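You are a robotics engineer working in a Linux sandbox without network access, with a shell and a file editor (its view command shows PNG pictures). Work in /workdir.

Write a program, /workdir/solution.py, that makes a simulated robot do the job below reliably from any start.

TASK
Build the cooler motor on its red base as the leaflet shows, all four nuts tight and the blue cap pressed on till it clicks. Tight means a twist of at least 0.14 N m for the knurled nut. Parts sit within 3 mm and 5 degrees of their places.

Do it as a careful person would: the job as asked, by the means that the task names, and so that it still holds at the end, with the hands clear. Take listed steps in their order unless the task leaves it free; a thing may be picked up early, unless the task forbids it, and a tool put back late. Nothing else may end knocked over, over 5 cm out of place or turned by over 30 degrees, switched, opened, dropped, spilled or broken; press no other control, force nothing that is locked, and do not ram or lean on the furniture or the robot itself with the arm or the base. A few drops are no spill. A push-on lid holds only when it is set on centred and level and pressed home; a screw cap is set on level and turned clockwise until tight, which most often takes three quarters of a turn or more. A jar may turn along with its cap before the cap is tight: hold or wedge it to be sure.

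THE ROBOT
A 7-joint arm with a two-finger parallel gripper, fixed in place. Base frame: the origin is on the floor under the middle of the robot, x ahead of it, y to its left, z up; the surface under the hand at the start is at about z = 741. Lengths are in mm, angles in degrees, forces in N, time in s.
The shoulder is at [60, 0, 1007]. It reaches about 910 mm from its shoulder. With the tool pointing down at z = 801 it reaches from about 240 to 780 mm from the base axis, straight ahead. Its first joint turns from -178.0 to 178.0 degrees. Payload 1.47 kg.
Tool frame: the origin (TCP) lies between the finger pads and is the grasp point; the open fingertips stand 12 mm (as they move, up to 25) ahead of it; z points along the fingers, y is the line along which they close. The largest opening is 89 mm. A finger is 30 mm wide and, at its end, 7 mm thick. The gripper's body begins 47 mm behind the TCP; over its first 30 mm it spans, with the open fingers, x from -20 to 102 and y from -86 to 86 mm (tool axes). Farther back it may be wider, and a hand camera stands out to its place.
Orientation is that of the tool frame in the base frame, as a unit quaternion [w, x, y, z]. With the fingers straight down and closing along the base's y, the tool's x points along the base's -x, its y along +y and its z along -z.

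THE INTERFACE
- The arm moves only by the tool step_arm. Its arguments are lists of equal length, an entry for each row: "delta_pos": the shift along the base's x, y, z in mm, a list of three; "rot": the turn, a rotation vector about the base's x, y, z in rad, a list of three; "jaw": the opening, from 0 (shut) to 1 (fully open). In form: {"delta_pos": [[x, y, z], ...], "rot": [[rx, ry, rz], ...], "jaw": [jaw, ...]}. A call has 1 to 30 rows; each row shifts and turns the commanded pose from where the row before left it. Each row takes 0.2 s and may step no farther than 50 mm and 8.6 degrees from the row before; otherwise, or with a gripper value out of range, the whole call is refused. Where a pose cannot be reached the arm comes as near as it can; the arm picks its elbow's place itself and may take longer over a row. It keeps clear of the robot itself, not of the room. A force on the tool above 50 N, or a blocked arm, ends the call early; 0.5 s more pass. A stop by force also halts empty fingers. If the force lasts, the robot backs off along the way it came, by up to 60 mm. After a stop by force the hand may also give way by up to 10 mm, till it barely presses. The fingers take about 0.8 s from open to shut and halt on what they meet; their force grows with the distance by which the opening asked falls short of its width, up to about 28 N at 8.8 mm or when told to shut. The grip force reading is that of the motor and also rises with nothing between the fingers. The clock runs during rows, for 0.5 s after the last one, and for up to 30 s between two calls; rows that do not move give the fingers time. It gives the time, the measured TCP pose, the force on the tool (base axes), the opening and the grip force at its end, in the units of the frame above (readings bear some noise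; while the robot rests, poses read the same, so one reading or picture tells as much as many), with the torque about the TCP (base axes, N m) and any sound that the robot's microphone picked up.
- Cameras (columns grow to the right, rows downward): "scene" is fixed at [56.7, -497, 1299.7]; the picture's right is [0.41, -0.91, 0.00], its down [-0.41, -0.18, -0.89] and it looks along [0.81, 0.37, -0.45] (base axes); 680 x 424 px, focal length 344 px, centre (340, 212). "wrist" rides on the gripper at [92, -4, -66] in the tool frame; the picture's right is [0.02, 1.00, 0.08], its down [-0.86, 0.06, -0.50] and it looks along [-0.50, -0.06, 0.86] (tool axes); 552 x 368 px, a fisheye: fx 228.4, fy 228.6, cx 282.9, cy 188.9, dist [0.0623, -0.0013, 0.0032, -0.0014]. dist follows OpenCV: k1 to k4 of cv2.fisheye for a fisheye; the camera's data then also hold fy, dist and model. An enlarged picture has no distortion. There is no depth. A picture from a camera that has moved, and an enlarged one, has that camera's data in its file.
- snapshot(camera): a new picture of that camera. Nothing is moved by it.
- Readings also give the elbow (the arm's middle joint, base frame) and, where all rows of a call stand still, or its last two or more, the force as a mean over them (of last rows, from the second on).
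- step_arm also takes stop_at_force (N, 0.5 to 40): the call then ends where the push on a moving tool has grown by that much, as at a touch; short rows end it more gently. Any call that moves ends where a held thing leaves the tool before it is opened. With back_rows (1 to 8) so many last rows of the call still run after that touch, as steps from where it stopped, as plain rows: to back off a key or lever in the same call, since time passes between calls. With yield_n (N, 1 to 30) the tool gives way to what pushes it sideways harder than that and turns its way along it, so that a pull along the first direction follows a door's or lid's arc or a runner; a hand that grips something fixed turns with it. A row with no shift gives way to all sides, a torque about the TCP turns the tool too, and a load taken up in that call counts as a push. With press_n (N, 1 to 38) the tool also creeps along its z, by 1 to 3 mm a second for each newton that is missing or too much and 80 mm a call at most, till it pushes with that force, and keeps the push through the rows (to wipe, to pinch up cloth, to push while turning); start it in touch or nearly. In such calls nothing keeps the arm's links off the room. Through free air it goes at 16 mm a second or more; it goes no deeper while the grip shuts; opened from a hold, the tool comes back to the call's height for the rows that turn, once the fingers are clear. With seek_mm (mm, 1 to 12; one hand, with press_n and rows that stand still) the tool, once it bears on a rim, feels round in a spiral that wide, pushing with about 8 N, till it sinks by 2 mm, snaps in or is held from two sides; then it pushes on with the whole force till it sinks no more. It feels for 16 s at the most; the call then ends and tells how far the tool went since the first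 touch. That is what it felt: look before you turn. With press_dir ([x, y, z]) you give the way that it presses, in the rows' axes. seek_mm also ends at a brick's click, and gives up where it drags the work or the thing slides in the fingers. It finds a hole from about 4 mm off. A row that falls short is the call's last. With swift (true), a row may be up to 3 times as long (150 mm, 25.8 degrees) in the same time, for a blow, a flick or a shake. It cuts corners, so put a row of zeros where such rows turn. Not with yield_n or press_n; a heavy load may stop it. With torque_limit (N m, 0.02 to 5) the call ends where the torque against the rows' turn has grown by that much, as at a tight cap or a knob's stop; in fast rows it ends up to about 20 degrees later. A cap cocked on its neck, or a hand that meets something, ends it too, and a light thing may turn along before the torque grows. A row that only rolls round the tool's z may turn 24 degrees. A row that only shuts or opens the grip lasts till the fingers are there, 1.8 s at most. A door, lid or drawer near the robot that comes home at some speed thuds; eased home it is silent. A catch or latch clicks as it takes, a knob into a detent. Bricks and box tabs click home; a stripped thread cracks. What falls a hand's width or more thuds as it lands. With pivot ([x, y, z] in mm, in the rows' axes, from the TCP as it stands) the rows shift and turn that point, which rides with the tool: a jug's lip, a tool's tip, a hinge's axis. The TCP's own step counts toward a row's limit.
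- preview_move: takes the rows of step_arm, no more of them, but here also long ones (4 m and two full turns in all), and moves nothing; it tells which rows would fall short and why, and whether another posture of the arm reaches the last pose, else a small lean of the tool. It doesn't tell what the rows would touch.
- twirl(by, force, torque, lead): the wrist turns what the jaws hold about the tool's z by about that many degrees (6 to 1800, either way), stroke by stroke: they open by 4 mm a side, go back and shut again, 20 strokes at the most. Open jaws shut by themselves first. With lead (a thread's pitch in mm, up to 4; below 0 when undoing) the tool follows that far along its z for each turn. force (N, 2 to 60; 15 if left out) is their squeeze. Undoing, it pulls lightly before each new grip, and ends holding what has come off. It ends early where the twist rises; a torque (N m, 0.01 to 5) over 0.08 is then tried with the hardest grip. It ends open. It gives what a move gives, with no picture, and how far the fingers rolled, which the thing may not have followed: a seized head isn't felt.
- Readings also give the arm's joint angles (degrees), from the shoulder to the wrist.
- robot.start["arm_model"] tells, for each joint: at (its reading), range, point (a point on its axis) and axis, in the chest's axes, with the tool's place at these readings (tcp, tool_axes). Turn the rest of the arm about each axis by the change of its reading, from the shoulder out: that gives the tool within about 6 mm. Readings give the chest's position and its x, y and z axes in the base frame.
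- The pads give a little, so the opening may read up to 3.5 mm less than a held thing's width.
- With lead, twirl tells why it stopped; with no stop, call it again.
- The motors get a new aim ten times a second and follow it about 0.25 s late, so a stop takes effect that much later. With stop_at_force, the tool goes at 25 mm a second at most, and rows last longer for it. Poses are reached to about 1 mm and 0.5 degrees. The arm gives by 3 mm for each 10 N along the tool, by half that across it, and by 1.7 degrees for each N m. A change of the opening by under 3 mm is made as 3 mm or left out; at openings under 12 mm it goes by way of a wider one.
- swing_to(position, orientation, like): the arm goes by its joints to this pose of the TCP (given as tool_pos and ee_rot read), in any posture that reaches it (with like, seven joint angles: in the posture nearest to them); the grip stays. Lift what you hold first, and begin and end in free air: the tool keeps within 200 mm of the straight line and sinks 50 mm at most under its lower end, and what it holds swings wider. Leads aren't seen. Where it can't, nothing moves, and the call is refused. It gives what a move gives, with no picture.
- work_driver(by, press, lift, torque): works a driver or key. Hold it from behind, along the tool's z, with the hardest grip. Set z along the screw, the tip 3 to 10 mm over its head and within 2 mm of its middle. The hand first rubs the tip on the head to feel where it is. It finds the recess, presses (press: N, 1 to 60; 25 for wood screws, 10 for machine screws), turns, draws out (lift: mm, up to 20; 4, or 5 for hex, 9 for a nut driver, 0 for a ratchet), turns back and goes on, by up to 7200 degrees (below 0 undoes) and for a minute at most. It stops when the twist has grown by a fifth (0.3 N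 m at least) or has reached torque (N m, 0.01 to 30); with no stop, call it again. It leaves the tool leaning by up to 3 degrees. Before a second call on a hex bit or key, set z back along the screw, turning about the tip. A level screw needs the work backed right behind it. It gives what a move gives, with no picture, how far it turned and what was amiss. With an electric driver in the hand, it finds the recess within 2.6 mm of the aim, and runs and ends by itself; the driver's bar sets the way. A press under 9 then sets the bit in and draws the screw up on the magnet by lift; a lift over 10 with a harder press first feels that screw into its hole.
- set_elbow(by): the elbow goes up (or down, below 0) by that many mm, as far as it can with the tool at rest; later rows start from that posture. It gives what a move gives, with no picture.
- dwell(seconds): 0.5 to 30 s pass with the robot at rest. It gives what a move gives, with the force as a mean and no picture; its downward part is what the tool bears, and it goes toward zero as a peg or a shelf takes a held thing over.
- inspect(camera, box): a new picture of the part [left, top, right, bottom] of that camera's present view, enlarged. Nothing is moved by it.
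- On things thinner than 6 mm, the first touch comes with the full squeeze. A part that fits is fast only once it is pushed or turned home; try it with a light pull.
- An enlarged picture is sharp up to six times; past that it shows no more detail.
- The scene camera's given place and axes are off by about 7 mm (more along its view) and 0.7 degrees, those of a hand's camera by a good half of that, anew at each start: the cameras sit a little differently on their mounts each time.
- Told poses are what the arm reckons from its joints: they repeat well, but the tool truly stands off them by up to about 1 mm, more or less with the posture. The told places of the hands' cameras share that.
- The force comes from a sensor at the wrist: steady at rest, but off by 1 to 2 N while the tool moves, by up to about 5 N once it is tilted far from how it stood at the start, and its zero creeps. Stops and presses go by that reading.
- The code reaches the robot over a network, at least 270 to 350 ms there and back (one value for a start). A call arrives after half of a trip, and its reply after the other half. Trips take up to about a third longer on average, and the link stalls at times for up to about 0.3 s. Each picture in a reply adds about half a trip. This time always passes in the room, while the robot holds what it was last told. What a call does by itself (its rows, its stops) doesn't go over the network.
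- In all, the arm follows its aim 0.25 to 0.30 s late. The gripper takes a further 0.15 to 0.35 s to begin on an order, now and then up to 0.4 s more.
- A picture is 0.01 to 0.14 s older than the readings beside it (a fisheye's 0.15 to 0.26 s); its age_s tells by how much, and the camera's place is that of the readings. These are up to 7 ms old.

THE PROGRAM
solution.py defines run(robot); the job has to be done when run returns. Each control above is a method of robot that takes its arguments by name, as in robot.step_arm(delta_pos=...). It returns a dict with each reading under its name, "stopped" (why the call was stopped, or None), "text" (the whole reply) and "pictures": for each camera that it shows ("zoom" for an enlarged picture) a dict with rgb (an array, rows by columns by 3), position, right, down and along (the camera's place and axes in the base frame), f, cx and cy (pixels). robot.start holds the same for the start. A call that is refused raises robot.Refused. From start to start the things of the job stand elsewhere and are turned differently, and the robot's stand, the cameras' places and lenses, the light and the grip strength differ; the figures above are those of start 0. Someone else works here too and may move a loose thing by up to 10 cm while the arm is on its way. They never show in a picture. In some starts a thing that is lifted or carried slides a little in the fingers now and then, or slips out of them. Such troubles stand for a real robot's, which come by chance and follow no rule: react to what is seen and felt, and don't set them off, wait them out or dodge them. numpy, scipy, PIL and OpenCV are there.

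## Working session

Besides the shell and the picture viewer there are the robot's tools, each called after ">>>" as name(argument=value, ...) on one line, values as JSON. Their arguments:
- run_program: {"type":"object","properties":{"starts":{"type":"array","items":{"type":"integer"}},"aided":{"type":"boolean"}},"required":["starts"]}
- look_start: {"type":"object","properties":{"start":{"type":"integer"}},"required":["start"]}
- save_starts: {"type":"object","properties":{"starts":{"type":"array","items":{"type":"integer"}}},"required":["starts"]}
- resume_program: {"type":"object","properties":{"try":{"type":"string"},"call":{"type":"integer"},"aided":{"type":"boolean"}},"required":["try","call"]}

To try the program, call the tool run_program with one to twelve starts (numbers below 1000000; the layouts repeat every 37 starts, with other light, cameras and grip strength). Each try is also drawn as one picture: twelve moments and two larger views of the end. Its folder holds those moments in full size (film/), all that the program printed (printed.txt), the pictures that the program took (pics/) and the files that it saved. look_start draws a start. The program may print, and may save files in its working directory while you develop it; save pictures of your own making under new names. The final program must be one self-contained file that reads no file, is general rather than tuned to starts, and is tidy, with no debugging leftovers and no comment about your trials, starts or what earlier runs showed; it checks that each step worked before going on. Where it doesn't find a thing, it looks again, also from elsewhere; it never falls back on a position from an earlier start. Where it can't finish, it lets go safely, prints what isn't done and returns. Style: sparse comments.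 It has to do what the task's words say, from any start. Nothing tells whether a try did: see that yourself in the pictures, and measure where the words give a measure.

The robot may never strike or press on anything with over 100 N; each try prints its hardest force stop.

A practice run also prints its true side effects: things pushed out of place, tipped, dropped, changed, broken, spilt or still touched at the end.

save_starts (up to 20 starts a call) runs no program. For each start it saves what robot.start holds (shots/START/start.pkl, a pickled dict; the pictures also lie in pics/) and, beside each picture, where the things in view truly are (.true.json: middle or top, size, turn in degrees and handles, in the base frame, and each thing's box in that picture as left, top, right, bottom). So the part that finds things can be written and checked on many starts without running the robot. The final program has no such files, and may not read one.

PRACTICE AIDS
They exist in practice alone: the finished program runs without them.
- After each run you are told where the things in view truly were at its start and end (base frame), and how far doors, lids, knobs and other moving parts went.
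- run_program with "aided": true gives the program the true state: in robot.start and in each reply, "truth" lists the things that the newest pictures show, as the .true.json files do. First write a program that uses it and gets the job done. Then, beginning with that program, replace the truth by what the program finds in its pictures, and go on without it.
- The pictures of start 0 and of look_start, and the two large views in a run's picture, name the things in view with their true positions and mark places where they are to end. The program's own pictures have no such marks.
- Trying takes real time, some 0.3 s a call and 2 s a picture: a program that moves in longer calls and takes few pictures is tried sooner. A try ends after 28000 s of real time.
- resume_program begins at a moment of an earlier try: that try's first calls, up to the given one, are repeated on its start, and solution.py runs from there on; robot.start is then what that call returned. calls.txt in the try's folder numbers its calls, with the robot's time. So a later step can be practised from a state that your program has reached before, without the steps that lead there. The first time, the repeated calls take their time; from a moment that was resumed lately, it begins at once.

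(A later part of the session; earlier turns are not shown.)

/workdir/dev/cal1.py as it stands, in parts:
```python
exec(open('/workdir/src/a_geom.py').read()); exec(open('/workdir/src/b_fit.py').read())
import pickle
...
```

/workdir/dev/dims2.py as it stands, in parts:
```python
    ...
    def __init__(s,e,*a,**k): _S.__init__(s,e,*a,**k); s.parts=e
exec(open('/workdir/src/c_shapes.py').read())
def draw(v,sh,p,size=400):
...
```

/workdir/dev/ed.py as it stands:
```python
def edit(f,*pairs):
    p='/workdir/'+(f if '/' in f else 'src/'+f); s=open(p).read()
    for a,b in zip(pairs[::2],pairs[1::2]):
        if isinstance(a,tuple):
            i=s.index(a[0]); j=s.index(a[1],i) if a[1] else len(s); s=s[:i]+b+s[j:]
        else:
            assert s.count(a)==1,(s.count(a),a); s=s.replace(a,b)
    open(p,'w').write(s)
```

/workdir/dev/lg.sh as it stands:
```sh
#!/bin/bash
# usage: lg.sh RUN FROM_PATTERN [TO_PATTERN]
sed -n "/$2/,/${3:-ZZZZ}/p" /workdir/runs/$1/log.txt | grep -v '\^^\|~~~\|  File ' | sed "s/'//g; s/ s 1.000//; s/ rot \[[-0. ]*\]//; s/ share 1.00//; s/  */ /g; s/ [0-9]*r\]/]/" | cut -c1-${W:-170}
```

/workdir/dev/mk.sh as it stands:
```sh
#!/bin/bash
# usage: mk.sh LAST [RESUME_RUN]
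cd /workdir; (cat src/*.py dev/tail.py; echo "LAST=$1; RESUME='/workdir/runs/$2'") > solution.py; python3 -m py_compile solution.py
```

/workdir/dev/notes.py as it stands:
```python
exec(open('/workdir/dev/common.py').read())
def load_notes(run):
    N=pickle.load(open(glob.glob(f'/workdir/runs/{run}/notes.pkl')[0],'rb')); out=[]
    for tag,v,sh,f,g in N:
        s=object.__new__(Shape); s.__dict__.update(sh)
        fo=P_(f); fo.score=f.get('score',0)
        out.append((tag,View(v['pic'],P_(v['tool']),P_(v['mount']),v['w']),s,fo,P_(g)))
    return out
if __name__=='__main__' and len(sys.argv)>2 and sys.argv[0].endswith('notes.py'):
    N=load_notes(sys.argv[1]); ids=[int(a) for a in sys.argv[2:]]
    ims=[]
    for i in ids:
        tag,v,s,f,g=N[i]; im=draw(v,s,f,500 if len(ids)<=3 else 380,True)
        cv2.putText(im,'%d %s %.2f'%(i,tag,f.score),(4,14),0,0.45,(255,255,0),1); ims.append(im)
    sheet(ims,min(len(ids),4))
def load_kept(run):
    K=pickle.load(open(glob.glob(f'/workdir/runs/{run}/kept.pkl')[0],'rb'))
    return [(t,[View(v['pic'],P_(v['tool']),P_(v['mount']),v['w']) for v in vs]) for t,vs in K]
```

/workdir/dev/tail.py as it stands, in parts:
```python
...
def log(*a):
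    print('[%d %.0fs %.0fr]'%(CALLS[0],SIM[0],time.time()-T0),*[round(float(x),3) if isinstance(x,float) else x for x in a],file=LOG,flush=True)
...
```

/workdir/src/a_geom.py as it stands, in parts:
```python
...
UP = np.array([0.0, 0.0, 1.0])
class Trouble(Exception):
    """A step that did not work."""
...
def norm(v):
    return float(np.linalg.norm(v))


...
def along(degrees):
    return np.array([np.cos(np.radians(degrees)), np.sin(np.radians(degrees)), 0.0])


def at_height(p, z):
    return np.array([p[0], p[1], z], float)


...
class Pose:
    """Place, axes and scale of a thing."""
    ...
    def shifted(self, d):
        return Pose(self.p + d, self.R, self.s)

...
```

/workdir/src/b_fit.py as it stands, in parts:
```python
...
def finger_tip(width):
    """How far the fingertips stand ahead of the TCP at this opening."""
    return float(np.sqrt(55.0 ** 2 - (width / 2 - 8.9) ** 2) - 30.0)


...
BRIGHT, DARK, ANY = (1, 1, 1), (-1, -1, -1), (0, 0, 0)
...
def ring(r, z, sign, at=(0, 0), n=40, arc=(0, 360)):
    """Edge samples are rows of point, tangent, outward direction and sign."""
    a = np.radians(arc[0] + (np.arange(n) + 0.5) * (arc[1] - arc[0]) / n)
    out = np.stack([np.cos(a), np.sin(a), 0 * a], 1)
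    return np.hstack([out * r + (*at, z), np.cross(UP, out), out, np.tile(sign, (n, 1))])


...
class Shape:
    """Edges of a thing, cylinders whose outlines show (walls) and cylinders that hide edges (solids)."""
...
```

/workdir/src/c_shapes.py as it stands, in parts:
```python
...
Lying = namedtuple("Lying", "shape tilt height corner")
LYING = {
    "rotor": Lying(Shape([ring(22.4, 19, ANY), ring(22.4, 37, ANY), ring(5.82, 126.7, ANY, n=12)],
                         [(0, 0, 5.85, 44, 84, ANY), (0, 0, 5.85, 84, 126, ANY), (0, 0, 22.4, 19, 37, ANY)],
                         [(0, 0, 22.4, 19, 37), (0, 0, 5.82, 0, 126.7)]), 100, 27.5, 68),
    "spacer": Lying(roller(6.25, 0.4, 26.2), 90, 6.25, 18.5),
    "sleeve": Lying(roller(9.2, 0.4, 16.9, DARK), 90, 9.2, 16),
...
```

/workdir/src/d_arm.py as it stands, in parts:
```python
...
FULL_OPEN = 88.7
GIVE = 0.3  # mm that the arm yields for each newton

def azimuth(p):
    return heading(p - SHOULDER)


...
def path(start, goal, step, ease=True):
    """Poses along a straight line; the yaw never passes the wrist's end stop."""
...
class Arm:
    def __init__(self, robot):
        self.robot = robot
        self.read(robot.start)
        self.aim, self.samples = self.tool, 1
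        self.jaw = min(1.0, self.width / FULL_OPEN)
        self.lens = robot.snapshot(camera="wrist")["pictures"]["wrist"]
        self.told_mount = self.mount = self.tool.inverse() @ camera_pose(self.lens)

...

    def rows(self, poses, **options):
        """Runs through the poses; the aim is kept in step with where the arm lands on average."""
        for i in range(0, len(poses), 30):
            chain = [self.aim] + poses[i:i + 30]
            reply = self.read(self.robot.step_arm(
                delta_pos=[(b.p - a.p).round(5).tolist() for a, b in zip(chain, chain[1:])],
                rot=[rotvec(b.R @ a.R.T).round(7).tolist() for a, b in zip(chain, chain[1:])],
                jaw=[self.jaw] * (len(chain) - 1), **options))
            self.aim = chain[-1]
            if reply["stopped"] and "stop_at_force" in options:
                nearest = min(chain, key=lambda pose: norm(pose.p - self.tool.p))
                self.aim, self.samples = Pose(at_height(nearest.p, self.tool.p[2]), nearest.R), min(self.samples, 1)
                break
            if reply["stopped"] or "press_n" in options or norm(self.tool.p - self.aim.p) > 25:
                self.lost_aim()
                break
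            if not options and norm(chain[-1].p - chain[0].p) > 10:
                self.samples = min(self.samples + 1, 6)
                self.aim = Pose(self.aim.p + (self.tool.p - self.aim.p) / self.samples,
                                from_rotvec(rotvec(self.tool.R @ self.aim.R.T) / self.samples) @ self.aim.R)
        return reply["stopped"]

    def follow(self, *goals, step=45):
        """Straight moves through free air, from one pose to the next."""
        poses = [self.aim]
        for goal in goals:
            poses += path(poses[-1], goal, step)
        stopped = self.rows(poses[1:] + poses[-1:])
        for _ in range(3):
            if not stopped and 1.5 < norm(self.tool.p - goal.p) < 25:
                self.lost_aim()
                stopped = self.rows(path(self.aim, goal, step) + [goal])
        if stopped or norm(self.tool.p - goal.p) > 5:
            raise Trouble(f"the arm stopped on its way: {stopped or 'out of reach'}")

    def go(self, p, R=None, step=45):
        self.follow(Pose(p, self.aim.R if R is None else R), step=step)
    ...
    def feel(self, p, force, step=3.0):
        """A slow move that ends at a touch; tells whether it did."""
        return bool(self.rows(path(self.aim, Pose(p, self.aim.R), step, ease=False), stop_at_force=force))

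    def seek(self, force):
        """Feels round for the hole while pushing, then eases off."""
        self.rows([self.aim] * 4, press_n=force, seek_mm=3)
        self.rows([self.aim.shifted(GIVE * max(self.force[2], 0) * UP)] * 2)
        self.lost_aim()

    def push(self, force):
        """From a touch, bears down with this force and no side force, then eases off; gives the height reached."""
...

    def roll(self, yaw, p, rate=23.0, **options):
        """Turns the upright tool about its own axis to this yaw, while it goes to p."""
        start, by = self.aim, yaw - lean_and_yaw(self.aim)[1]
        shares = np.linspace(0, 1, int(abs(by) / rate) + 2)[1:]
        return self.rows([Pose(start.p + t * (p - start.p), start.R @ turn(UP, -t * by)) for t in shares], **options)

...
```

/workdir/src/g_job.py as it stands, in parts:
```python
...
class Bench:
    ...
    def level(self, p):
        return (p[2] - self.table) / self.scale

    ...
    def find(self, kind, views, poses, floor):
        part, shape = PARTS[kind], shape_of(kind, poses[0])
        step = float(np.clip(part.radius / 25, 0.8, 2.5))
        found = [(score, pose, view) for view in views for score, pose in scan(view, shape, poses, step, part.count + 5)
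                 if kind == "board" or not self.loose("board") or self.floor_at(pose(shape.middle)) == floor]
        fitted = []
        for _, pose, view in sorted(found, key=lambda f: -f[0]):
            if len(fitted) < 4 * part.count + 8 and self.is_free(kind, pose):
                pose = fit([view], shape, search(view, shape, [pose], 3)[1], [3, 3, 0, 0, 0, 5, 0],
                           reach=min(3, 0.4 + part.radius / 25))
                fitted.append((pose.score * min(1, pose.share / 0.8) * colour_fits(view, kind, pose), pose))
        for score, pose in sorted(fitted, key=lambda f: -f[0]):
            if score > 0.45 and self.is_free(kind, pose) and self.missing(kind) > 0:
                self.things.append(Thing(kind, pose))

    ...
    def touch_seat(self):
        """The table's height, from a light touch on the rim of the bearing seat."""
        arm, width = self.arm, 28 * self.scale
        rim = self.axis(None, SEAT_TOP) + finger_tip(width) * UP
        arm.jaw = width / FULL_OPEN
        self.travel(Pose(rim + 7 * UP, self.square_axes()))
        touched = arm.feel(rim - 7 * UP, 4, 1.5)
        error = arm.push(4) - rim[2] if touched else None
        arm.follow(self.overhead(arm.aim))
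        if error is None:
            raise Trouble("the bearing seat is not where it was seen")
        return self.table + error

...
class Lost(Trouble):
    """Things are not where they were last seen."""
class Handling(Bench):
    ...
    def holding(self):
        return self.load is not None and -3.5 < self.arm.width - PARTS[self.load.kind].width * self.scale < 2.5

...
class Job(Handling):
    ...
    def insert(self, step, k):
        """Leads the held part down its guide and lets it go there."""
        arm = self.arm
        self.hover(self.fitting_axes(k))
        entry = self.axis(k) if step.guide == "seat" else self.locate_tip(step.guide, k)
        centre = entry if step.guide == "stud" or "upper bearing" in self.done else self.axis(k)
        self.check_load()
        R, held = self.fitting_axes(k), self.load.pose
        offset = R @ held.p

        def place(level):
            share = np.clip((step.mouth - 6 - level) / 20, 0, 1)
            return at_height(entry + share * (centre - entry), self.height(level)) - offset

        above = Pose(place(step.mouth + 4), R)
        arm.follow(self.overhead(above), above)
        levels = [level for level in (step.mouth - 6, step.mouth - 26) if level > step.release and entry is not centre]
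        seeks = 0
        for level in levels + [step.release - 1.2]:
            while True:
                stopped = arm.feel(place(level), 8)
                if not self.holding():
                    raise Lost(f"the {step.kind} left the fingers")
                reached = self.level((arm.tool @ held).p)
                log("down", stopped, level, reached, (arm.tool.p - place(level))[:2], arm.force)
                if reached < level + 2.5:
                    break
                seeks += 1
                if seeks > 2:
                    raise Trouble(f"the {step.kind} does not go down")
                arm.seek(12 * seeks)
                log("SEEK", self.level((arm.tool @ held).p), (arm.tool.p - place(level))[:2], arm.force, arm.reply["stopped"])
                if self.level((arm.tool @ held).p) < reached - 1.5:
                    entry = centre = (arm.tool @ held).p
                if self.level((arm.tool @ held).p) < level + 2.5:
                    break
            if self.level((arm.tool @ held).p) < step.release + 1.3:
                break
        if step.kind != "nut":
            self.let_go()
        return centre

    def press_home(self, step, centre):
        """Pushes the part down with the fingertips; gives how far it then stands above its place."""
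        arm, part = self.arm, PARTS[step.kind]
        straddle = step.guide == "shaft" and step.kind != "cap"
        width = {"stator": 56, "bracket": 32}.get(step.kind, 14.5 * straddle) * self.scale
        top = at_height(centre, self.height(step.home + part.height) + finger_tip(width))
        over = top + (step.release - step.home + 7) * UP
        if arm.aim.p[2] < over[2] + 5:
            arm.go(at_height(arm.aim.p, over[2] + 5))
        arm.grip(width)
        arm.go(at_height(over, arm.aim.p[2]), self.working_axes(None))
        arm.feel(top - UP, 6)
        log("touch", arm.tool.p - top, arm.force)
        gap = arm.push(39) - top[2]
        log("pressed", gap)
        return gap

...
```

```bash
cd /workdir && grep -n "=====" runs/013_start0/log.txt | tail -8; W=170 dev/lg.sh 013_start0 317 400 | head -70; ls runs/013_start0
```

```text
77:[173 359s 419r] ===== stator None
89:[195 402s 465r] ===== rotor None
101:[215 439s 502r] ===== upper spacer 3
112:[235 479s 547r] ===== upper spacer 0
123:[254 514s 586r] ===== upper spacer 2
136:[275 559s 692r] ===== upper spacer 1
149:[296 605s 801r] ===== bracket None
162:[317 643s 867r] ===== upper bearing None
[139 279s] grip 12.4 27.9 [-0.4 0.1 0.2] [ 0.61 0.02 40.32]
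[140 279s] #22 hand spacer score 0.74 share 0.76 d(tool) [-1.03 -0.05 -0.4 ] rot [-0.04 -0.89 -0. ]
[143 287s] #23 base score 0.77 d(tool) [ 0.1 -0.04 0. ] rot [0. 0. 0.02]
[144 287s] #24 stud score 0.82 d(tool) [ 0.1 -0.4 0. ]
[145 287s] #25 hand spacer score 0.71 share 0.76 d(tool) [ 0.22 0.01 -0.22] rot [-0.03 -0.03 -0. ]
[147 294s] down True 17.8 86.552 [ 0.62 -0.74] [-0.6 0.3 0.1]
[148 312s] * {stopped: stopped in row 4: it sank and bears again, or is held from two sides; , the tool went since the first touch: [-6.1, -0.2, 0.0]}
[149 313s] SEEK 17.505 [-4.98 -0.64] [-0.6 0. 0.3] None
[152 316s] #26 fitted spacer score 0.11 d(tool) [ 0.19 -0.28 -3.14]
[153 318s] ===== lower spacer 1
[153 318s] pick spacer [573.22 112.98 751.32] 0 5.356 2.415 0 False
[155 324s] #27 spot spacer score 0.72 d(tool) [ 0.54 0.48 -0. ]
[159 332s] #28 spot spacer score 0.69 d(tool) [-0.31 0.46 0. ]
[160 334s] grip 12.4 28.0 [-0.6 0. 0.6] [ 0.24 -0.04 40.21]
[161 334s] #29 hand spacer score 0.71 share 0.76 d(tool) [ 0. -0.03 0.02] rot [ 0.01 -0.71 -0. ]
[164 341s] #30 base score 0.77 d(tool) [-1.95 3.89 0.01] rot [ 0.01 -0. 2.33]
[165 341s] #31 stud score 0.72 d(tool) [ 0.44 0.1 -0. ] s 1.003
[166 341s] #32 hand spacer score 0.72 share 0.75 d(tool) [ 0.1 0.01 -0.07] rot [-0.01 0.04 -0. ]
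[169 353s] down False 17.8 19.071 [ 0.31 -0.09] [-0.6 0. 0.2]
[172 357s] #33 fitted spacer score 0.58 d(tool) [ 0.32 -0.16 1.18]
[173 359s] ===== stator None
[173 359s] pick stator [ 531.77 -166.57 741.62] 0 11.157 -93.176 0 False
[175 363s] #34 spot stator score 0.74 d(tool) [-0.14 -0.18 0. ]
[181 374s] #35 spot stator score 0.66 d(tool) [ 0.78 0.06 -0. ] rot [-0. -0. -0.04]
[182 377s] grip 81.5 27.8 [-2.8 -0.3 1.7] [ 1.1 0.05 25.64]
[183 377s] #36 hand stator score 0.66 share 0.91 d(tool) [-0.25 0.01 -0.02] rot [ 0.02 -0.36 0.03]
[186 385s] #37 base score 0.73 d(tool) [-0.09 0.22 -0. ] rot [-0. -0. -0.03]
[187 385s] #38 hand stator score 0.62 share 0.91 d(tool) [-0.24 -0.05 -0.12] rot [-0. -0.45 0.04]
[189 391s] down False 86.4 86.431 [-0.11 0.22] [-0.3 -0.1 -5.8]
[190 393s] down False 66.4 66.54 [0.29 0.02] [-0.4 0.4 -6.5]
[191 397s] down False 26.7 27.648 [0.59 0.32] [-1.1 -0.1 -2.9]
[194 401s] #39 fitted stator score 0.44 d(tool) [ 0.02 -0.02 1.01] rot [-0. 0. 0.38]
[195 402s] ===== rotor None
[195 402s] pick rotor [ 522.11 -324. 741.62] 0 13.0 -35.035 0 False
[197 407s] #40 spot rotor score 0.85 d(tool) [ 0.22 0.26 -0. ] rot [0. 0. 0.01]
[201 415s] #41 spot rotor score 0.69 d(tool) [ 0.2 0.07 -0. ] rot [-0. -0. -0.02]
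[202 417s] grip 11.5 27.2 [-0.6 0.1 0.8] [ -0.09 0.13 118.69]
[203 417s] #42 hand rotor score 0.67 share 0.89 d(tool) [0.03 0.48 0.15] rot [-0.2 -0.01 -0. ]
[206 424s] #43 base score 0.78 d(tool) [-0.19 -0.19 0. ] rot [0. 0. 0.04]
[207 424s] #44 hand rotor score 0.74 share 0.90 d(tool) [ 0.51 -0.14 0.16] rot [ 0.09 0.43 -0. ]
[209 430s] down False 46.0 45.708 [ 0.01 -0.22] [-0.7 0.1 -2.7]
[210 432s] down False 26.0 26.213 [-0.19 -0.22] [-1. 0.1 -2.7]
[211 434s] down False 18.9 20.077 [ 0.31 -0.32] [-0.9 0.3 -0.8]
[214 437s] #45 fitted rotor score 0.75 d(tool) [0.04 0.15 0.67]
[215 439s] ===== upper spacer 3
[215 439s] pick spacer [598.72 79.39 751.32] 0 5.191 68.383 0 False
[218 446s] #46 spot spacer score 0.71 d(tool) [-0.54 0.94 0. ]
[222 453s] #47 spot spacer score 0.69 d(tool) [-0.12 -0.07 -0. ]
[223 455s] grip 11.5 27.6 [-1.1 -0.2 0.9] [-0.75 -0.01 40.47]
[224 455s] #48 hand spacer score 0.73 share 0.68 d(tool) [-1.12 -0.01 -0.49] rot [-0. -1.08 -0. ]
[227 463s] #49 base score 0.76 d(tool) [ 0.36 -0.26 0. ] rot [ 0. -0. -0.01]
[228 463s] #50 stud score 0.82 d(tool) [-0.35 -0.19 -0. ] s 1.004
[229 463s] #51 hand spacer score 0.75 share 0.68 d(tool) [ 0.18 -0.04 -0.12] rot [0.01 0.01 0. ]
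[231 472s] down False 55.7 55.827 [-0.31 0.17] [-0.8 -0.2 0.5]
[234 477s] #52 fitted spacer score 0.54 d(tool) [ 0.3 -0.35 -1.15]
[235 479s] ===== upper spacer 0
[235 479s] pick spacer [600.8 108.66 751.32] 0 5.606 11.361 0 False
[237 483s] #53 spot spacer score 0.72 d(tool) [0.41 0.39 0. ]
[241 490s] #54 spot spacer score 0.71 d(tool) [-0.24 0.16 -0. ]
[242 492s] grip 12.8 27.3 [-0.8 0.2 0.3] [-0.07 -0.01 40.38]
[243 492s] #55 hand spacer score 0.70 share 0.81 d(tool) [-0.23 -0.12 -0.12] rot [-0.04 -0.62 -0. ]
[246 499s] #56 base score 0.77 d(tool) [-0.29 0.14 -0. ] rot [-0. 0. 0.02]
[247 499s] #57 stud score 0.77 d(tool) [-0.2 0.07 -0. ] s 1.005
[248 499s] #58 hand spacer score 0.75 share 0.81 d(tool) [-0.08 0.02 -0.02] rot [-0.04 -0.17 -0. ]
[250 508s] down False 55.7 56.71 [ 0.18 -0.19] [-1.1 0.2 1.6]
[253 512s] #59 fitted spacer score 0.63 d(tool) [-0.09 0.48 0.38]
[254 514s] ===== upper spacer 2
[254 514s] pick spacer [575.54 204.77 751.32] 0 4.856 -8.337 0 False
[256 518s] #60 spot spacer score 0.71 d(tool) [ 0.24 0.48 -0. ]
[260 525s] #61 spot spacer score 0.69 d(tool) [-0.09 0.32 -0. ]
calls.txt
film
film.png
kept.pkl
log.txt
notes.pkl
pics
printed.txt
solution.py
states.pkl
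```

```bash
cd /workdir && W=200 dev/lg.sh 013_start0 "= upper bearing" | head -40; tail -5 runs/013_start0/calls.txt | cut -c1-300; cat shots/0/*scene*.true.json 2>/dev/null | head -c 1500; ls shots/0 shots/0/pics
```

```text
[317 643s] ===== upper bearing None
[317 643s] pick bearing [784.79 108.81 741.62] 0 -6.691 38.538 12 False
[319 647s] #81 spot bearing score 0.87 d(tool) [0.18 0.39 0.04]
[323 655s] #82 spot bearing score 0.85 d(tool) [-0.05 0.22 -0.01]
[324 657s] grip 30.8 28.1 [-1.1 0. 1. ] [-12.19 -0.01 26.36]
[325 657s] #83 hand bearing score 0.89 share 0.96 d(tool) [-0.49 -0.03 0.63] rot [ 0.09 0.02 -0. ]
[329 668s] #84 hand bearing score 0.86 share 0.97 d(tool) [-0.05 -0.03 0.04] rot [ 0.04 -0.03 -0. ]
[331 673s] set down [596.75 348.57 741.62] [-0.1 0.33 0.45] [26.2, 41.0, 7.8, 96.5, -9.6, 30.8, 6.4] [-1. -0.3 2. ]
[333 677s] pick bearing [596.75 348.57 741.62] 0 13.0 33.0 0 False
[335 681s] #85 spot bearing score 0.81 d(tool) [-0.21 -0.51 0. ]
[339 688s] #86 spot bearing score 0.81 d(tool) [-0.01 0.51 0. ] rot [-0. -0. -0.01]
[340 690s] grip 30.8 29.0 [-0.5 -0.4 0.9] [ 0.1 0. 28.76]
[341 690s] #87 hand bearing score 0.84 share 0.96 d(tool) [-0.22 -0.03 0.47] rot [ 0.11 0.04 -0. ]
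[344 698s] #88 base score 0.68 d(tool) [-0.18 0.1 -0. ] rot [ 0. -0. -0.07]
[345 698s] #89 shaft score 0.89 d(tool) [ 0.26 -0.22 0.01] s 0.991
[346 698s] #90 hand bearing score 0.85 share 0.96 d(tool) [-0.04 -0.02 0.03] rot [ 0.03 -0.01 -0. ]
[348 704s] down False 142.3 145.492 [0.39 0.13] [-1.4 -0.1 5.1]
[349 721s] * {the tool went since the first touch: [2.6, 2.5, -4.9]}
[350 722s] SEEK 140.94 [2.39 2.93] [-0.6 -0.2 4.8] None
[351 724s] down True 122.3 140.446 [-0.33 0.2 ] [-1.4 -0.6 0.2]
[352 741s] * {the tool went since the first touch: [2.6, 0.9, -2.3]}
[353 743s] SEEK 138.268 [2.37 0.9 ] [-1.2 0.3 5. ] None
[354 744s] down True 122.3 138.168 [-0.43 -0.86] [-1.6 -0.1 1.6]
[354 744s] Traceback (most recent call last):
 job.fit_part(name,k)
 centre = self.insert(step, k)
 raise Trouble(f"the {step.kind} does not go down")
<run_path>.Trouble: the bearing does not go down

[354 744s] 18:08:40 cpu 73.879
350 722.1 s step_arm
351 723.8 s step_arm
352 741.3 s step_arm
353 742.6 s step_arm
354 744.1 s step_arm
shots/0:
pics
start.pkl

shots/0/pics:
000_scene.json
000_scene.png
000_scene.true.json
000_wrist.json
000_wrist.png
000_wrist.true.json
```

View /workdir/start0/pics/000_scene.png

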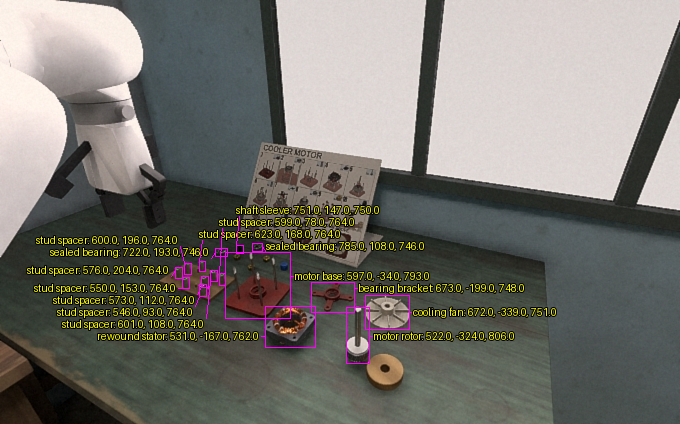

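```bash
cd /workdir && python3 -c "
import json
d=json.load(open('shots/0/pics/000_scene.true.json'))
print(type(d))
for t in (d if isinstance(d,list) else d.items()): print(str(t)[:260])
" | head -30; cat runs/013_start0/printed.txt | head; ls shots
```

```text
<class 'dict'>
('time_s', 0.0)
('things', [{'name': 'motor base', 'centre': [597.0, -34.0, 793.0], 'size': [122.0, 122.0, 105.0], 'yaw': -88.0, 'tilt': 0, 'foot_top_z': [741.0, 846.0], 'box': [225, 252, 290, 318]}, {'name': 'sealed bearing', 'centre': [785.0, 108.0, 746.0], 'size': [31.0, 3
0
1
10
11
12
13
14
15
16
17
18
19
2
20
21
22
23
24
25
26
3
4
5
6
7
8
9
```

```bash
cd /workdir && for s in 0 3 6; do grep -m1 calibrated runs/013_start$s/log.txt | cut -c1-120; grep "push\|touch\|pressed" runs/013_start$s/log.txt | sed 's/  */ /g' | cut -c1-120; done
```

```text
[45 69s 60r] calibrated [1.19 2.55 4.45] [597.56 -33.64 742.38] 1.691 1.009 0.095
[49 80s 67r] push [1.4 0.2 1.1] [-0.25 -0.28 -0.1 ] [-0.4 0.02 -1.2 ]
[50 82s 68r] push [-0.2 0.3 3.7] [-0.25 -0.28 -0.1 ] [-0.49 0.07 -1.93]
[72 152s 198r] touch [0.59 0.07 4.85] [-0.4 0.4 0.7]
[73 154s 200r] push [-0.5 -0.2 6. ] [ 0.69 0.07 -0.2 ] [-1.2 0.08 -3.6 ]
[74 155s 202r] push [-0.2 0.6 9.7] [ 0.49 -0.03 -0.3 ] [-2.47 0.12 -7.25]
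[75 156s 204r] push [ 0.8 0. 10.2] [ 0.09 -0.33 -3.3 ] [ -3.69 0.28 -10.87]
[76 157s 205r] push [ 0.4 -0.3 13.7] [-0.11 -0.13 -4.3 ] [ -4.78 0.36 -14.39]
[77 159s 207r] push [ 1.1 -0.4 16. ] [-0.01 -0.13 -5.9 ] [ -5.92 0.39 -17.95]
[78 160s 209r] push [-0.7 -0.1 22.6] [-0.01 -0.13 -5.9 ] [ -6.96 0.41 -21.44]
[79 161s 210r] push [-1.7 0.8 27.6] [-0.01 -0.13 -5.9 ] [ -8.26 0.47 -25.11]
[80 162s 212r] push [-2.8 0.4 33.6] [-0.01 -0.13 -5.9 ] [ -9.63 0.65 -28.7 ]
[81 164s 214r] push [-2.2 -0.3 36. ] [-0.11 -0.13 -5.9 ] [-0.11 -0.13 -5.9 ]
[82 165s 216r] push [-1.3 0.2 36.7] [-0.11 -0.13 -5.9 ] [-0.72 -0.16 -7.02]
[83 166s 218r] push [-2.1 0.4 38.7] [-0.11 -0.13 -5.9 ] [-1.13 -0.11 -7.84]
[87 174s 231r] pressed -1.047
[148 312s 379r] * {'stopped': 'stopped in row 4: it sank and bears again, or is held from two sides; ', 'the tool went s
[270 552s 678r] * {'stopped': 'stopped in row 4: it sank and bears again, or is held from two sides; ', 'the tool went s
[291 599s 786r] * {'stopped': 'stopped in row 4: it sank and bears again, or is held from two sides; ', 'the tool went s
[349 721s 1067r] * {'the tool went since the first touch': '[2.6, 2.5, -4.9]'}
[352 741s 1262r] * {'the tool went since the first touch': '[2.6, 0.9, -2.3]'}
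[45 68s 57r] calibrated [-0.22 -1.   -1.73] [595.22  -3.6  740.63] 9.815 0.97 0.095
[49 79s 63r] push [-0.5 0.4 1.9] [0.34 0.09 0. ] [-0.4 0. -1.2]
[50 80s 64r] push [ 0.2 0.4 -0.4] [-0.66 -0.51 -2.2 ] [-0.68 0.06 -1.88]
[51 81s 64r] push [ 0. 0.5 -0.1] [-0.96 0.59 -3.1 ] [-1.09 0.12 -3.18]
[52 82s 65r] push [1.3 0.8 1.5] [-1.16 0.29 -3.4 ] [-1.5 0.19 -4.41]
[53 84s 66r] push [-0.4 0.8 4.5] [-1.26 0.19 -3.4 ] [-1.57 0.31 -5.03]
[75 154s 196r] touch [0.21 0.01 4.73] [-0.3 -0.1 0.8]
[76 155s 197r] push [-1.2 -0.5 5.8] [0.31 0.01 0. ] [-1.2 0.01 -3.6 ]
[77 156s 199r] push [-1. 0.4 9.4] [ 0.11 0.01 -0.1 ] [-2.57 -0.06 -7.32]
[78 158s 201r] push [ 0.3 -0.5 11.5] [ 0.11 -0.39 -2.3 ] [ -3.91 0.01 -11.02]
[79 159s 203r] push [-0.5 0. 15.5] [ 0.01 -0.19 -2.9 ] [ -5.07 -0.05 -14.59]
[80 160s 204r] push [ 0.1 0.4 16.4] [ 0.01 -0.29 -5.4 ] [ -6.34 -0.05 -18.24]
[81 161s 206r] push [-0.5 0. 21.6] [ 0.01 -0.29 -5.4 ] [ -7.52 0.02 -21.83]
[82 162s 208r] push [-2.3 0.3 28. ] [ 0.01 -0.29 -5.4 ] [ -8.79 0.02 -25.48]
[83 164s 210r] push [-2.5 -0.3 32.4] [ 0.01 -0.19 -5.4 ] [ 0.01 -0.19 -5.4 ]
[84 165s 212r] push [-3.3 0.1 37.2] [ 0.01 -0.29 -5.4 ] [-1. -0.22 -7.63]
[85 166s 214r] push [-1.2 0.3 36.5] [-0.09 -0.29 -5.4 ] [-1.67 -0.21 -8.56]
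[86 167s 216r] push [-1.4 -0.7 37.9] [-0.09 -0.19 -5.4 ] [-2.08 -0.17 -9.43]
[90 175s 227r] pressed -0.672
[369 733s 968r] * {'the tool went since the first touch': '[2.0, 0.0, -3.0]'}
[372 754s 1152r] * {'the tool went since the first touch': '[2.9, 0.4, -1.8]'}
[45 70s 60r] calibrated [0.67 4.06 3.04] [618.   -74.77 731.79] 85.684 0.996 0.196
[49 81s 66r] push [ 0.1 0.2 -0.6] [ 0.02 0.24 -1.1 ] [-0.4 0.05 -1.2 ]
[50 82s 67r] push [ 0.2 0. -0.7] [-0.58 0.84 -2. ] [-0.84 0.14 -2.57]
[51 83s 68r] push [-0.3 -0.3 1.6] [-1.28 0.04 -2.9 ] [-1.28 0.2 -3.96]
[52 84s 69r] push [ 0.2 -0.2 1.9] [-1.18 0.34 -2.9 ] [-1.56 0.19 -4.71]
[53 86s 70r] push [-0.9 0. 4.2] [-1.18 0.34 -2.9 ] [-1.74 0.19 -5.32]
[71 164s 245r] * {'the tool went since the first touch': '[-9.4, -11.8, -3.0]'}
[78 177s 253r] touch [ 1.02 -0.35 6.5 ] [ 0.4 -0.9 0.2]
[79 178s 255r] push [ 1.4 -0.4 4.7] [ 0.72 -0.35 0. ] [-1.19 0.19 -3.6 ]
[80 180s 257r] push [-1.1 0. 9.9] [ 0.72 -0.35 0. ] [-2.18 0.32 -7.06]
[81 181s 258r] push [-0.7 -0.2 15.3] [ 0.52 -0.35 0. ] [ -3.51 0.5 -10.76]
[82 182s 260r] push [-1.7 0.5 21.3] [ 0.42 -0.35 0.3 ] [ -4.8 0.66 -14.43]
[83 183s 261r] push [-2.9 0. 25.8] [ 0.42 -0.25 0.3 ] [ -6.22 0.92 -18.21]
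[84 185s 262r] push [-3.8 0.6 31.8] [ 0.32 -0.35 0.3 ] [ -7.81 1.1 -22.09]
[85 186s 264r] push [-4.2 1.1 35.9] [ 0.22 -0.35 0.4 ] [ 0.22 -0.35 0.4 ]
[86 187s 266r] push [-3.5 0.4 36.6] [ 0.12 -0.35 0.4 ] [-0.68 -0.14 -0.96]
[87 189s 267r] push [-4.2 0.5 38.4] [ 0.12 -0.35 0.4 ] [-1.4 -0.05 -2.03]
[91 194s 274r] pressed 6.905
[111 238s 317r] * {'stopped': 'stopped in row 4: it sank and bears again, or is held from two sides; ', 'the tool went s
[132 283s 360r] * {'the tool went since the first touch': '[-1.0, 0.5, -79.2]'}
[174 376s 439r] * {'the tool went since the first touch': '[-1.3, 0.0, -80.1]'}
[198 436s 524r] * {'the tool went since the first touch': '[-1.1, -0.2, -2.2]'}
[201 457s 578r] * {'the tool went since the first touch': '[-2.7, 1.5, -0.5]'}
```

```bash
cd /workdir && python3 dev/notes.py 013_start0 86 89 90 && ls runs/013_start0/film | tail -4
```

```text
08_412s.png
09_510s.png
10_632s.png
11_744s.png
```

View /workdir/pics/a.png

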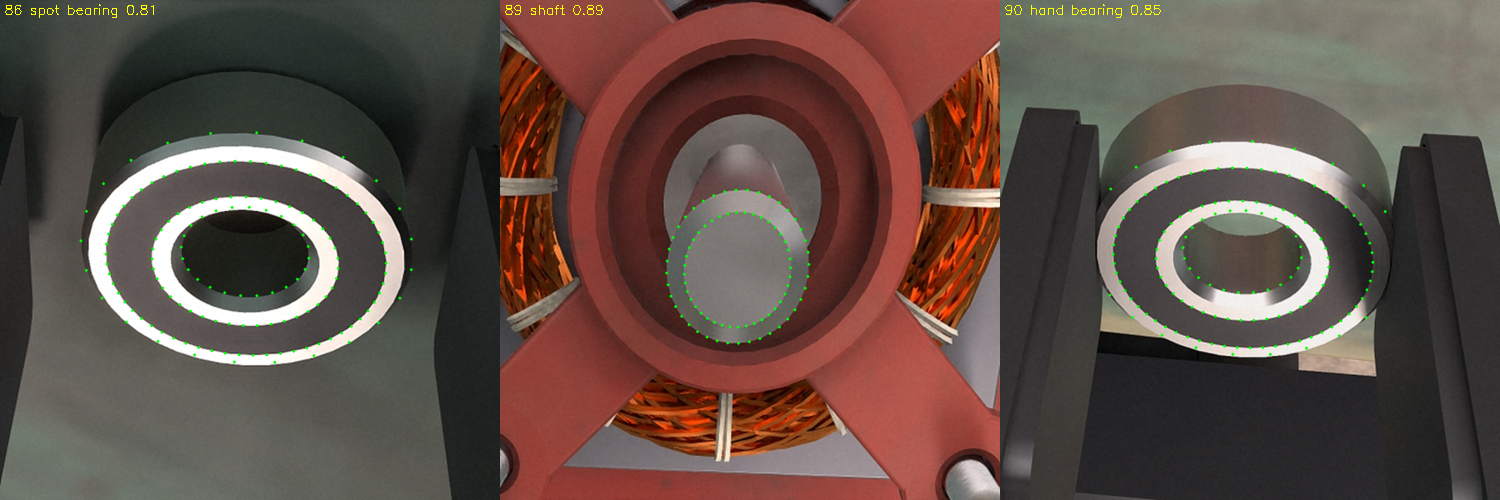

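```bash
cd /workdir && cat > /tmp/e.py <<'EOF'
import sys; sys.path.insert(0,'dev')
from ed import edit
edit('d_arm.py',
'GIVE = 0.3  # mm that the arm yields for each newton',
'GIVE, SWERVE = 0.7, 0.33  # mm that the arm yields upwards and outwards for each newton from below',
'        self.aim, self.samples = self.tool, 1\n        self.jaw',
'        self.aim, self.samples, self.zero = self.tool, 1, self.force\n        self.jaw',
'''or "press_n" in options or norm(self.tool.p - self.aim.p) > 25:''',
'''or norm(self.tool.p - self.aim.p) > 20 + norm(self.force):''',
'''            if not options and norm(chain[-1].p - chain[0].p) > 10:''',
'''            if not options and not touching and norm(chain[-1].p - chain[0].p) > 10:''',
'def rows(self, poses, **options):','def rows(self, poses, touching=False, **options):',
'''            raise Trouble(f"the arm stopped on its way: {stopped or 'out of reach'}")
''','''            raise Trouble(f"the arm stopped on its way: {stopped or 'out of reach'}")
        self.zero = self.force
''',
('    def seek(self, force):','    def roll('),
'''    def push(self, force, floor=-np.inf):
        """Bears down, with no side force, till the tool is down at floor or pushes this hard; then eases off.

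        Gives the lowest place that the tool reached.
        """
        outward, stuck, start = along(azimuth(self.aim.p)), 1.0, self.tool.p
        for _ in range(40):
            load, height = self.force - self.zero, self.tool.p[2]
            if load[2] > force - 1 or height < floor:
                break
            step = float(np.clip(GIVE * (force - load[2]), 1.2, 4))
            if self.rows([self.aim.shifted(0.3 * at_height(load, 0) - step * (stuck * SWERVE / GIVE * outward + UP))] * 2):
                break
            stuck = float(np.clip(1 - (height - self.tool.p[2]) / step, 0, 1))
            log("   push", self.force - self.zero, self.tool.p - start, self.aim.p - self.tool.p)
            if self.force[2] - self.zero[2] < 2 and self.tool.p[2] < start[2] - 11:
                break
        reached = self.tool.p
        self.rows(path(self.aim, Pose(reached, self.aim.R), 10), touching=True)
        return reached

''')
edit('b_fit.py','(width / 2 - 8.9) ** 2) - 30.0)','(width / 2 - 8.9) ** 2) - 29.5)')
edit('g_job.py',
'error = arm.push(4) - rim[2]','error = arm.push(4)[2] - rim[2]',
'gap = arm.push(39) - top[2]','gap = arm.push(39)[2] - top[2]',
'        offset = R @ held.p\n','        offset = R @ held.p + 0.5 * along(azimuth(entry))\n',
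('        seeks = 0\n','        if step.kind != "nut":'),
'''        for level in levels + [step.release - 1.2]:
            while self.level((arm.tool @ held).p) > level + 2.5:
                stopped = arm.feel(place(level), 6)
                if not self.holding():
                    raise Lost(f"the {step.kind} left the fingers")
                reached = self.level((arm.tool @ held).p)
                log("down", stopped, level, reached, (arm.tool.p - place(level))[:2], arm.force)
                if reached < level + 2.5:
                    break
                arm.push(30 if step.kind in ("bearing", "cap") else 14, place(step.release + 1.3)[2])
                log("PUSHED", self.level((arm.tool @ held).p), (arm.tool.p - place(level))[:2], arm.force, arm.reply["stopped"])
                if self.level((arm.tool @ held).p) > max(reached - 4, level + 2.5):
                    raise Trouble(f"the {step.kind} does not go down")
''')
edit('c_shapes.py',
('    "rotor": Lying(','    "spacer": Lying('),
'''    "rotor": Lying(Shape([ring(22.4, 19.3, ANY), ring(21.2, 40.3, ANY), ring(21.2, 16, ANY, n=20),
                          ring(5.82, 127, ANY, n=14), ring(5.82, 1.2, ANY, n=10)],
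                         [(0, 0, 3.3, 46, 84, BRIGHT), (0, 0, 3.3, 84, 126, BRIGHT), (0, 0, 22.4, 19, 37, ANY)],
                         [(0, 0, 22.4, 19.3, 37), (0, 0, 21.2, 16, 40.3), (0, 0, 5.82, 126, 127), (0, 0, 5.82, 1.2, 16)]),
                   100.3, 28.4, 68),
''')
edit('g_job.py','if score > 0.45 and self.is_free','if score > (0.38 if pose.tilt > 45 else 0.45) and self.is_free')
EOF
python3 /tmp/e.py && dev/mk.sh 14 013_start0
```

```text
(no output)
```

>>> resume_program(try="013_start0", call=317, aided=true)

```text
start 0: the program ran to its end; ended at 904 s after 137 calls; force stops 0; side effects: the hand isn't clear of wm rotor; picture: runs/014_start0/film.png
truly, at the start (base frame, mm): motor base middle [597.0, -34.0, 793.0], turned -88.0 degrees; sealed bearing middle [785.0, 108.0, 746.0], turned -67.0 degrees; sealed bearing middle [722.0, 193.0, 746.0], turned -78.0 degrees; stud spacer middle [576.0, 204.0, 764.0], turned -118.0 degrees; stud spacer middle [550.0, 153.0, 764.0], turned 134.0 degrees; stud spacer middle [573.0, 112.0, 764.0], turned -122.0 degrees; stud spacer middle [546.0, 93.0, 764.0], turned 80.0 degrees; stud spacer middle [600.0, 196.0, 764.0], turned 86.0 degrees; stud spacer middle [623.0, 168.0, 764.0], turned 132.0 degrees; stud spacer middle [601.0, 108.0, 764.0], turned 9.0 degrees; stud spacer middle [599.0, 78.0, 764.0], turned 132.0 degrees; rewound stator middle [531.0, -167.0, 762.0], turned -93.0 degrees; motor rotor middle [522.0, -324.0, 806.0], turned -114.0 degrees; bearing bracket middle [673.0, -199.0, 748.0], turned -123.0 degrees; shaft sleeve middle [751.0, 147.0, 750.0], turned -81.0 degrees; cooling fan middle [672.0, -339.0, 751.0], turned -68.0 degrees
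truly, at the end (base frame, mm): motor base middle [592.0, -36.0, 793.0], turned -90.0 degrees; sealed bearing middle [594.0, -26.0, 850.0], turned 165.0 degrees; stud spacer middle [560.0, -68.0, 812.0], turned -95.0 degrees; stud spacer middle [560.0, -68.0, 767.0], turned 67.0 degrees; stud spacer middle [560.0, -3.0, 767.0], turned -160.0 degrees; stud spacer middle [560.0, -4.0, 812.0], turned 48.0 degrees; stud spacer middle [624.0, -68.0, 767.0], turned 108.0 degrees; stud spacer middle [624.0, -4.0, 812.0], turned 17.0 degrees; stud spacer middle [624.0, -68.0, 812.0], turned 48.0 degrees; rewound stator middle [592.0, -36.0, 789.0], turned 0.0 degrees; motor rotor middle [592.0, -37.0, 826.0], turned -65.0 degrees; bearing bracket middle [592.0, -35.0, 832.0], turned -90.0 degrees; shaft sleeve middle [751.0, 147.0, 750.0], turned -81.0 degrees; cooling fan middle [672.0, -339.0, 751.0], turned -68.0 degrees; knurled nut middle [624.0, -68.0, 837.0], turned 173.0 degrees; knurled nut middle [715.0, 127.0, 747.0], turned -103.0 degrees
```

```bash
cd /workdir && W=175 dev/lg.sh 014_start0 "shaft score" | head -120
```

```text
[30 700s] #8 shaft score 0.89 d(tool) [ 0.11 -0.13 0. ] s 0.994
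[31 700s] #9 hand bearing score 0.84 share 0.97 d(tool) [ 0.03 -0.01 -0.02] rot [ 0.03 -0.02 -0. ]
[33 706s] down False 142.3 145.592 [ 1.18 -0.07] [-1.5 -0.3 4.9]
[34 707s] push [0.8 0.4 7.3] [-1.4 -0.4 -1.7] [-1.96 0.54 -5.62]
[35 708s] push [ 0.1 -0.3 12. ] [-1.3 0. -2.6] [-2.9 0.33 -8.72]
[36 710s] push [ 0. 0. 15.8] [-1.5 -0.2 -3.6] [ -4.13 0.54 -11.72]
[37 711s] push [ 0.6 -0.2 17.5] [-1.9 0.1 -5.4] [ -5.14 0.33 -13.92]
[38 712s] push [ 1.1 -0.6 18.1] [-2.2 0. -9.2] [ -5.69 0.44 -14.12]
[39 714s] push [ 0.9 -0.3 16.8] [ -2.4 -0.2 -14.3] [ -5.26 0.47 -13.02]
[40 715s] push [ 0.7 0.4 17.8] [ -1.9 -0.5 -17.3] [ -5.49 0.68 -14.02]
[41 716s] push [ 0.8 -0.2 17.7] [ -2.4 0. -20.7] [ -5.25 0.33 -14.62]
[42 717s] push [ 0.8 0. 17.9] [ -2.5 -0.1 -25. ] [ -5.19 0.39 -14.32]
[43 718s] push [ 0.1 0.6 17.9] [ -2.3 -0.1 -29. ] [ -5.15 0.39 -14.32]
[44 720s] push [ 0.5 -0.1 18.1] [ -2.4 0.2 -33.6] [ -5.02 0.27 -13.72]
[45 721s] push [ 0.8 -0.5 17.7] [ -2.4 0.2 -37.3] [ -4.87 0.24 -14.02]
[46 722s] push [ 0.1 0.7 17.8] [ -2.3 -0.2 -41.3] [ -4.87 0.5 -14.02]
[47 723s] push [ 1.4 -0.9 8.2] [ -4. 0.2 -50.3] [-3.14 0.31 -9.02]
[48 725s] PUSHED 94.326 [-2.92 0.13] [-1.8 -0.1 -3.8] None
[53 733s] touch [ 1.32 -0.17 16.8 ] [-1. 0. 0.6]
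[54 734s] push [ 0.9 -0.3 4.7] [-1.3 0.2 0. ] [-1.75 -0.02 -4. ]
[55 736s] push [ 0.4 -0.6 10.6] [-2. 0.2 0. ] [-2.66 0.01 -8. ]
[56 737s] push [-0.1 -0.3 15.8] [-2.4 0.2 -0.3] [ -4.02 -0.04 -11.7 ]
[57 738s] push [ 0. -0.5 17.2] [-3.6 0.2 -2.8] [ -4.59 -0.02 -13.2 ]
[58 739s] push [ 0.2 0. 17.2] [-3.8 -0.2 -7. ] [ -5.1 0.28 -13. ]
[59 740s] push [ 3. -0.5 4.1] [ -6.7 0.1 -19.7] [-2.14 -0.02 -4.3 ]
[60 742s] push [-0.4 0.3 11.2] [ -5. 0.2 -19.9] [-2.94 -0.27 -8.1 ]
[61 743s] push [ 1.3 0. 15.5] [ -5.2 0.2 -20.2] [ -4.64 -0.06 -11.8 ]
[62 744s] push [ 1.1 -0.2 18.2] [ -5.5 0.1 -22.1] [ -5.69 0.15 -13.9 ]
[63 745s] push [-0.2 -0.2 24.3] [ -5.5 0.1 -22.2] [ -6.35 0.16 -17.8 ]
[64 747s] push [ 1.3 -0.2 29.2] [ -5.6 0.1 -22.2] [ -8.15 0.22 -21.8 ]
[65 748s] push [ 0. 0.3 35.1] [ -5.7 0.1 -22.3] [ -9.54 0.29 -25.7 ]
[66 749s] push [ 1. -0.3 37.5] [ -5.8 0.1 -22.3] [-10.69 0.46 -28.43]
[67 750s] push [-0.6 0.1 40.5] [ -5.8 0.1 -22.3] [-10.95 0.41 -29.63]
[68 753s] pressed -5.5
[70 755s] #10 fitted bearing score 0.09 d(tool) [-0.36 -0.29 2.53]
[71 757s] ===== nut 3
[71 757s] pick nut [691.67 287.99 741.62] 0 13.0 24.509 0 False
[72 762s] * {heard: thud}
[73 762s] #11 spot nut score 0.85 d(tool) [ 0.12 0.02 -0. ]
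[77 770s] #12 spot nut score 0.93 d(tool) [ 0.61 0.28 -0. ] rot [ 0. -0. 0.01]
[78 772s] grip 19.3 28.1 [-0.7 0. 0.6] [ 0.85 -0.03 29.59]
[79 772s] #13 hand nut score 0.94 d(tool) [-0.22 -0.05 0.35] rot [ 0.02 -0.04 0. ]
[82 779s] #14 base score 0.67 d(tool) [-0.02 0.31 0. ] rot [-0. 0. -0.05]
[83 779s] #15 stud score 0.79 d(tool) [-0.33 -0.2 -0. ] s 1.007
[84 779s] #16 hand nut score 0.78 d(tool) [-0.07 0. 0.09] rot [-0.04 0.12 -0. ]
[86 786s] down True 94.3 95.69 [ 0.65 -0.45] [-0.4 0. 0.8]
[87 788s] first 136.858 None [ 0.32 0.12 -2.67] [ 3.1 -0.2 -1.5] 0.04 18.7 [18.9, 27.6, -30.0, 101.0, 16.2, 55.6, 139.7]
[90 793s] #17 fitted nut score 0.12 d(tool) [-0.35 0.01 0.68]
[91 796s] regrip [ 0.02 0.22 -1.29] [-1.7 -1.6 0.3] 0.02 19.3 [-23.4, 25.8, 19.2, 100.9, -10.2, 55.2, -143.3]
[92 799s] stroke 94.477 None [ 0.02 -0.08 -1.24] [-1.3 -0.1 0.2] 0.04 19.3 [18.0, 27.5, -28.9, 100.9, 15.5, 55.8, 139.8]
[95 805s] #18 fitted nut score 0.17 d(tool) [ 0.15 -0.08 -3.95]
[96 807s] regrip [ 0.32 -0.28 -1.14] [-1.3 -0.4 0.3] 0.0 18.0 [-24.2, 26.0, 20.1, 101.0, -10.8, 55.0, -142.7]
[97 812s] stroke 93.643 None [ 0.32 0.22 -1.6 ] [-1.1 -0.5 2.7] 0.0 18.0 [17.7, 27.6, -28.5, 100.8, 15.1, 55.7, 140.1]
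[100 817s] #19 fitted nut score 0.20 d(tool) [ 0.18 0.05 -3.18]
[101 819s] regrip [-0.08 0.02 -2.5 ] [-1.5 -0.4 0.3] 0.03 19.3 [-24.7, 26.2, 20.7, 101.1, -11.2, 54.9, -142.7]
[102 823s] stroke 92.81 None [ 0.02 -0.08 -2.56] [-3.9 0.1 0.8] 0.03 19.3 [19.2, 28.1, -30.4, 100.9, 16.6, 55.7, 139.3]
[105 828s] #20 fitted nut score 0.12 d(tool) [-0.03 -0.2 -2.23]
[106 830s] regrip [-0.18 0.02 -2.46] [-2.1 -1.1 0.5] 0.01 19.3 [-23.5, 26.1, 19.4, 101.2, -10.7, 54.7, -142.7]
[107 834s] stroke 91.977 None [-0.18 0.02 -2.52] [-3.7 -0.4 3.3] 0.03 19.3 [18.5, 28.0, -29.4, 100.9, 15.9, 55.5, 139.9]
[110 839s] #21 fitted nut score 0.11 d(tool) [ 0.06 0.21 -5.51]
[111 842s] regrip [-0.08 -0.08 -2.82] [-1.1 -0.3 0.4] 0.01 18.0 [-24.4, 26.5, 20.4, 100.9, -11.1, 55.0, -142.6]
[112 846s] stroke 91.143 None [-0.08 0.02 -3.08] [-1. 0.4 3.2] 0.04 18.0 [17.9, 27.9, -28.7, 101.1, 15.7, 55.1, 139.9]
[115 851s] #22 fitted nut score 0.12 d(tool) [-0.36 -0.25 -7.95]
[116 853s] regrip [ 0.22 -0.28 -3.58] [-2.3 -1.1 0.1] 0.01 19.3 [-25.0, 26.6, 21.0, 101.2, -11.6, 54.5, -142.4]
[117 857s] stroke 90.31 None [ 0.22 0.22 -3.53] [-0.9 0.4 1.6] 0.0 19.3 [17.6, 28.1, -28.4, 100.9, 15.4, 55.1, 140.0]
[120 862s] #23 fitted nut score 0.10 d(tool) [-0.39 -0.11 1.02]
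[121 864s] regrip [ 0.22 0.02 -4.23] [-1.6 -0.7 0.1] 0.01 19.3 [-25.2, 26.8, 21.4, 101.2, -12.1, 54.5, -142.1]
[122 868s] * {stopped: stopped in row 12: the torque grew by the amount asked; the commanded }
[122 868s] stroke 89.477 stopped in row 12: the torque grew by the amount asked; the commanded pose is now the measured one [ 0.22 -0.18 -3.59] [-0.7 -0.6 0. ] 0.0 19.3 [-14.7
[125 870s] #24 fitted nut score 0.83 d(tool) [ 0.01 -0.3 -0.53]
[126 872s] regrip [-0.38 -0.18 0.41] [-0.6 -0.6 -0.4] 0.02 18.0 [-6.8, 24.9, -0.2, 101.3, 0.4, 54.1, -17.4]
[128 883s] final None [-0.08 0.22 0.11] [-0.8 -0.2 0.2] 0.02 18.0 [8.7, 25.9, -17.9, 101.4, 9.9, 54.2, 86.2]
[131 886s] #25 fitted nut score 0.80 d(tool) [ 0.2 -0.12 -0.14]
[132 888s] regrip [-0.18 -0.48 0.01] [-0.6 -0.7 0.2] 0.02 19.3 [-7.0, 24.9, 0.0, 101.3, 0.5, 54.1, -17.6]
[134 900s] final None [ 0.02 0.22 -0.39] [-1.1 -0.2 0. ] 0.11 19.3 [8.5, 25.7, -17.7, 101.7, 9.9, 53.9, 85.7]
[137 903s] #26 fitted nut score 0.64 d(tool) [-0.09 0.28 0.5 ]
[137 903s] 19:00:00 cpu 7.468
```

```bash
cd /workdir && python3 dev/notes.py 014_start0 10 14 17 19 22 24 25 26; ls runs/014_start0/film; sed -n 34,72p runs/014_start0/calls.txt | head -5
```

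```text
00_0s.png
01_35s.png
02_62s.png
03_131s.png
04_162s.png
05_213s.png
06_269s.png
07_352s.png
08_433s.png
09_599s.png
10_742s.png
11_904s.png
34 52.9 s swing_to
35 54.2 s dwell
36 54.5 s inspect
37 57.5 s swing_to
38 58.8 s dwell
```

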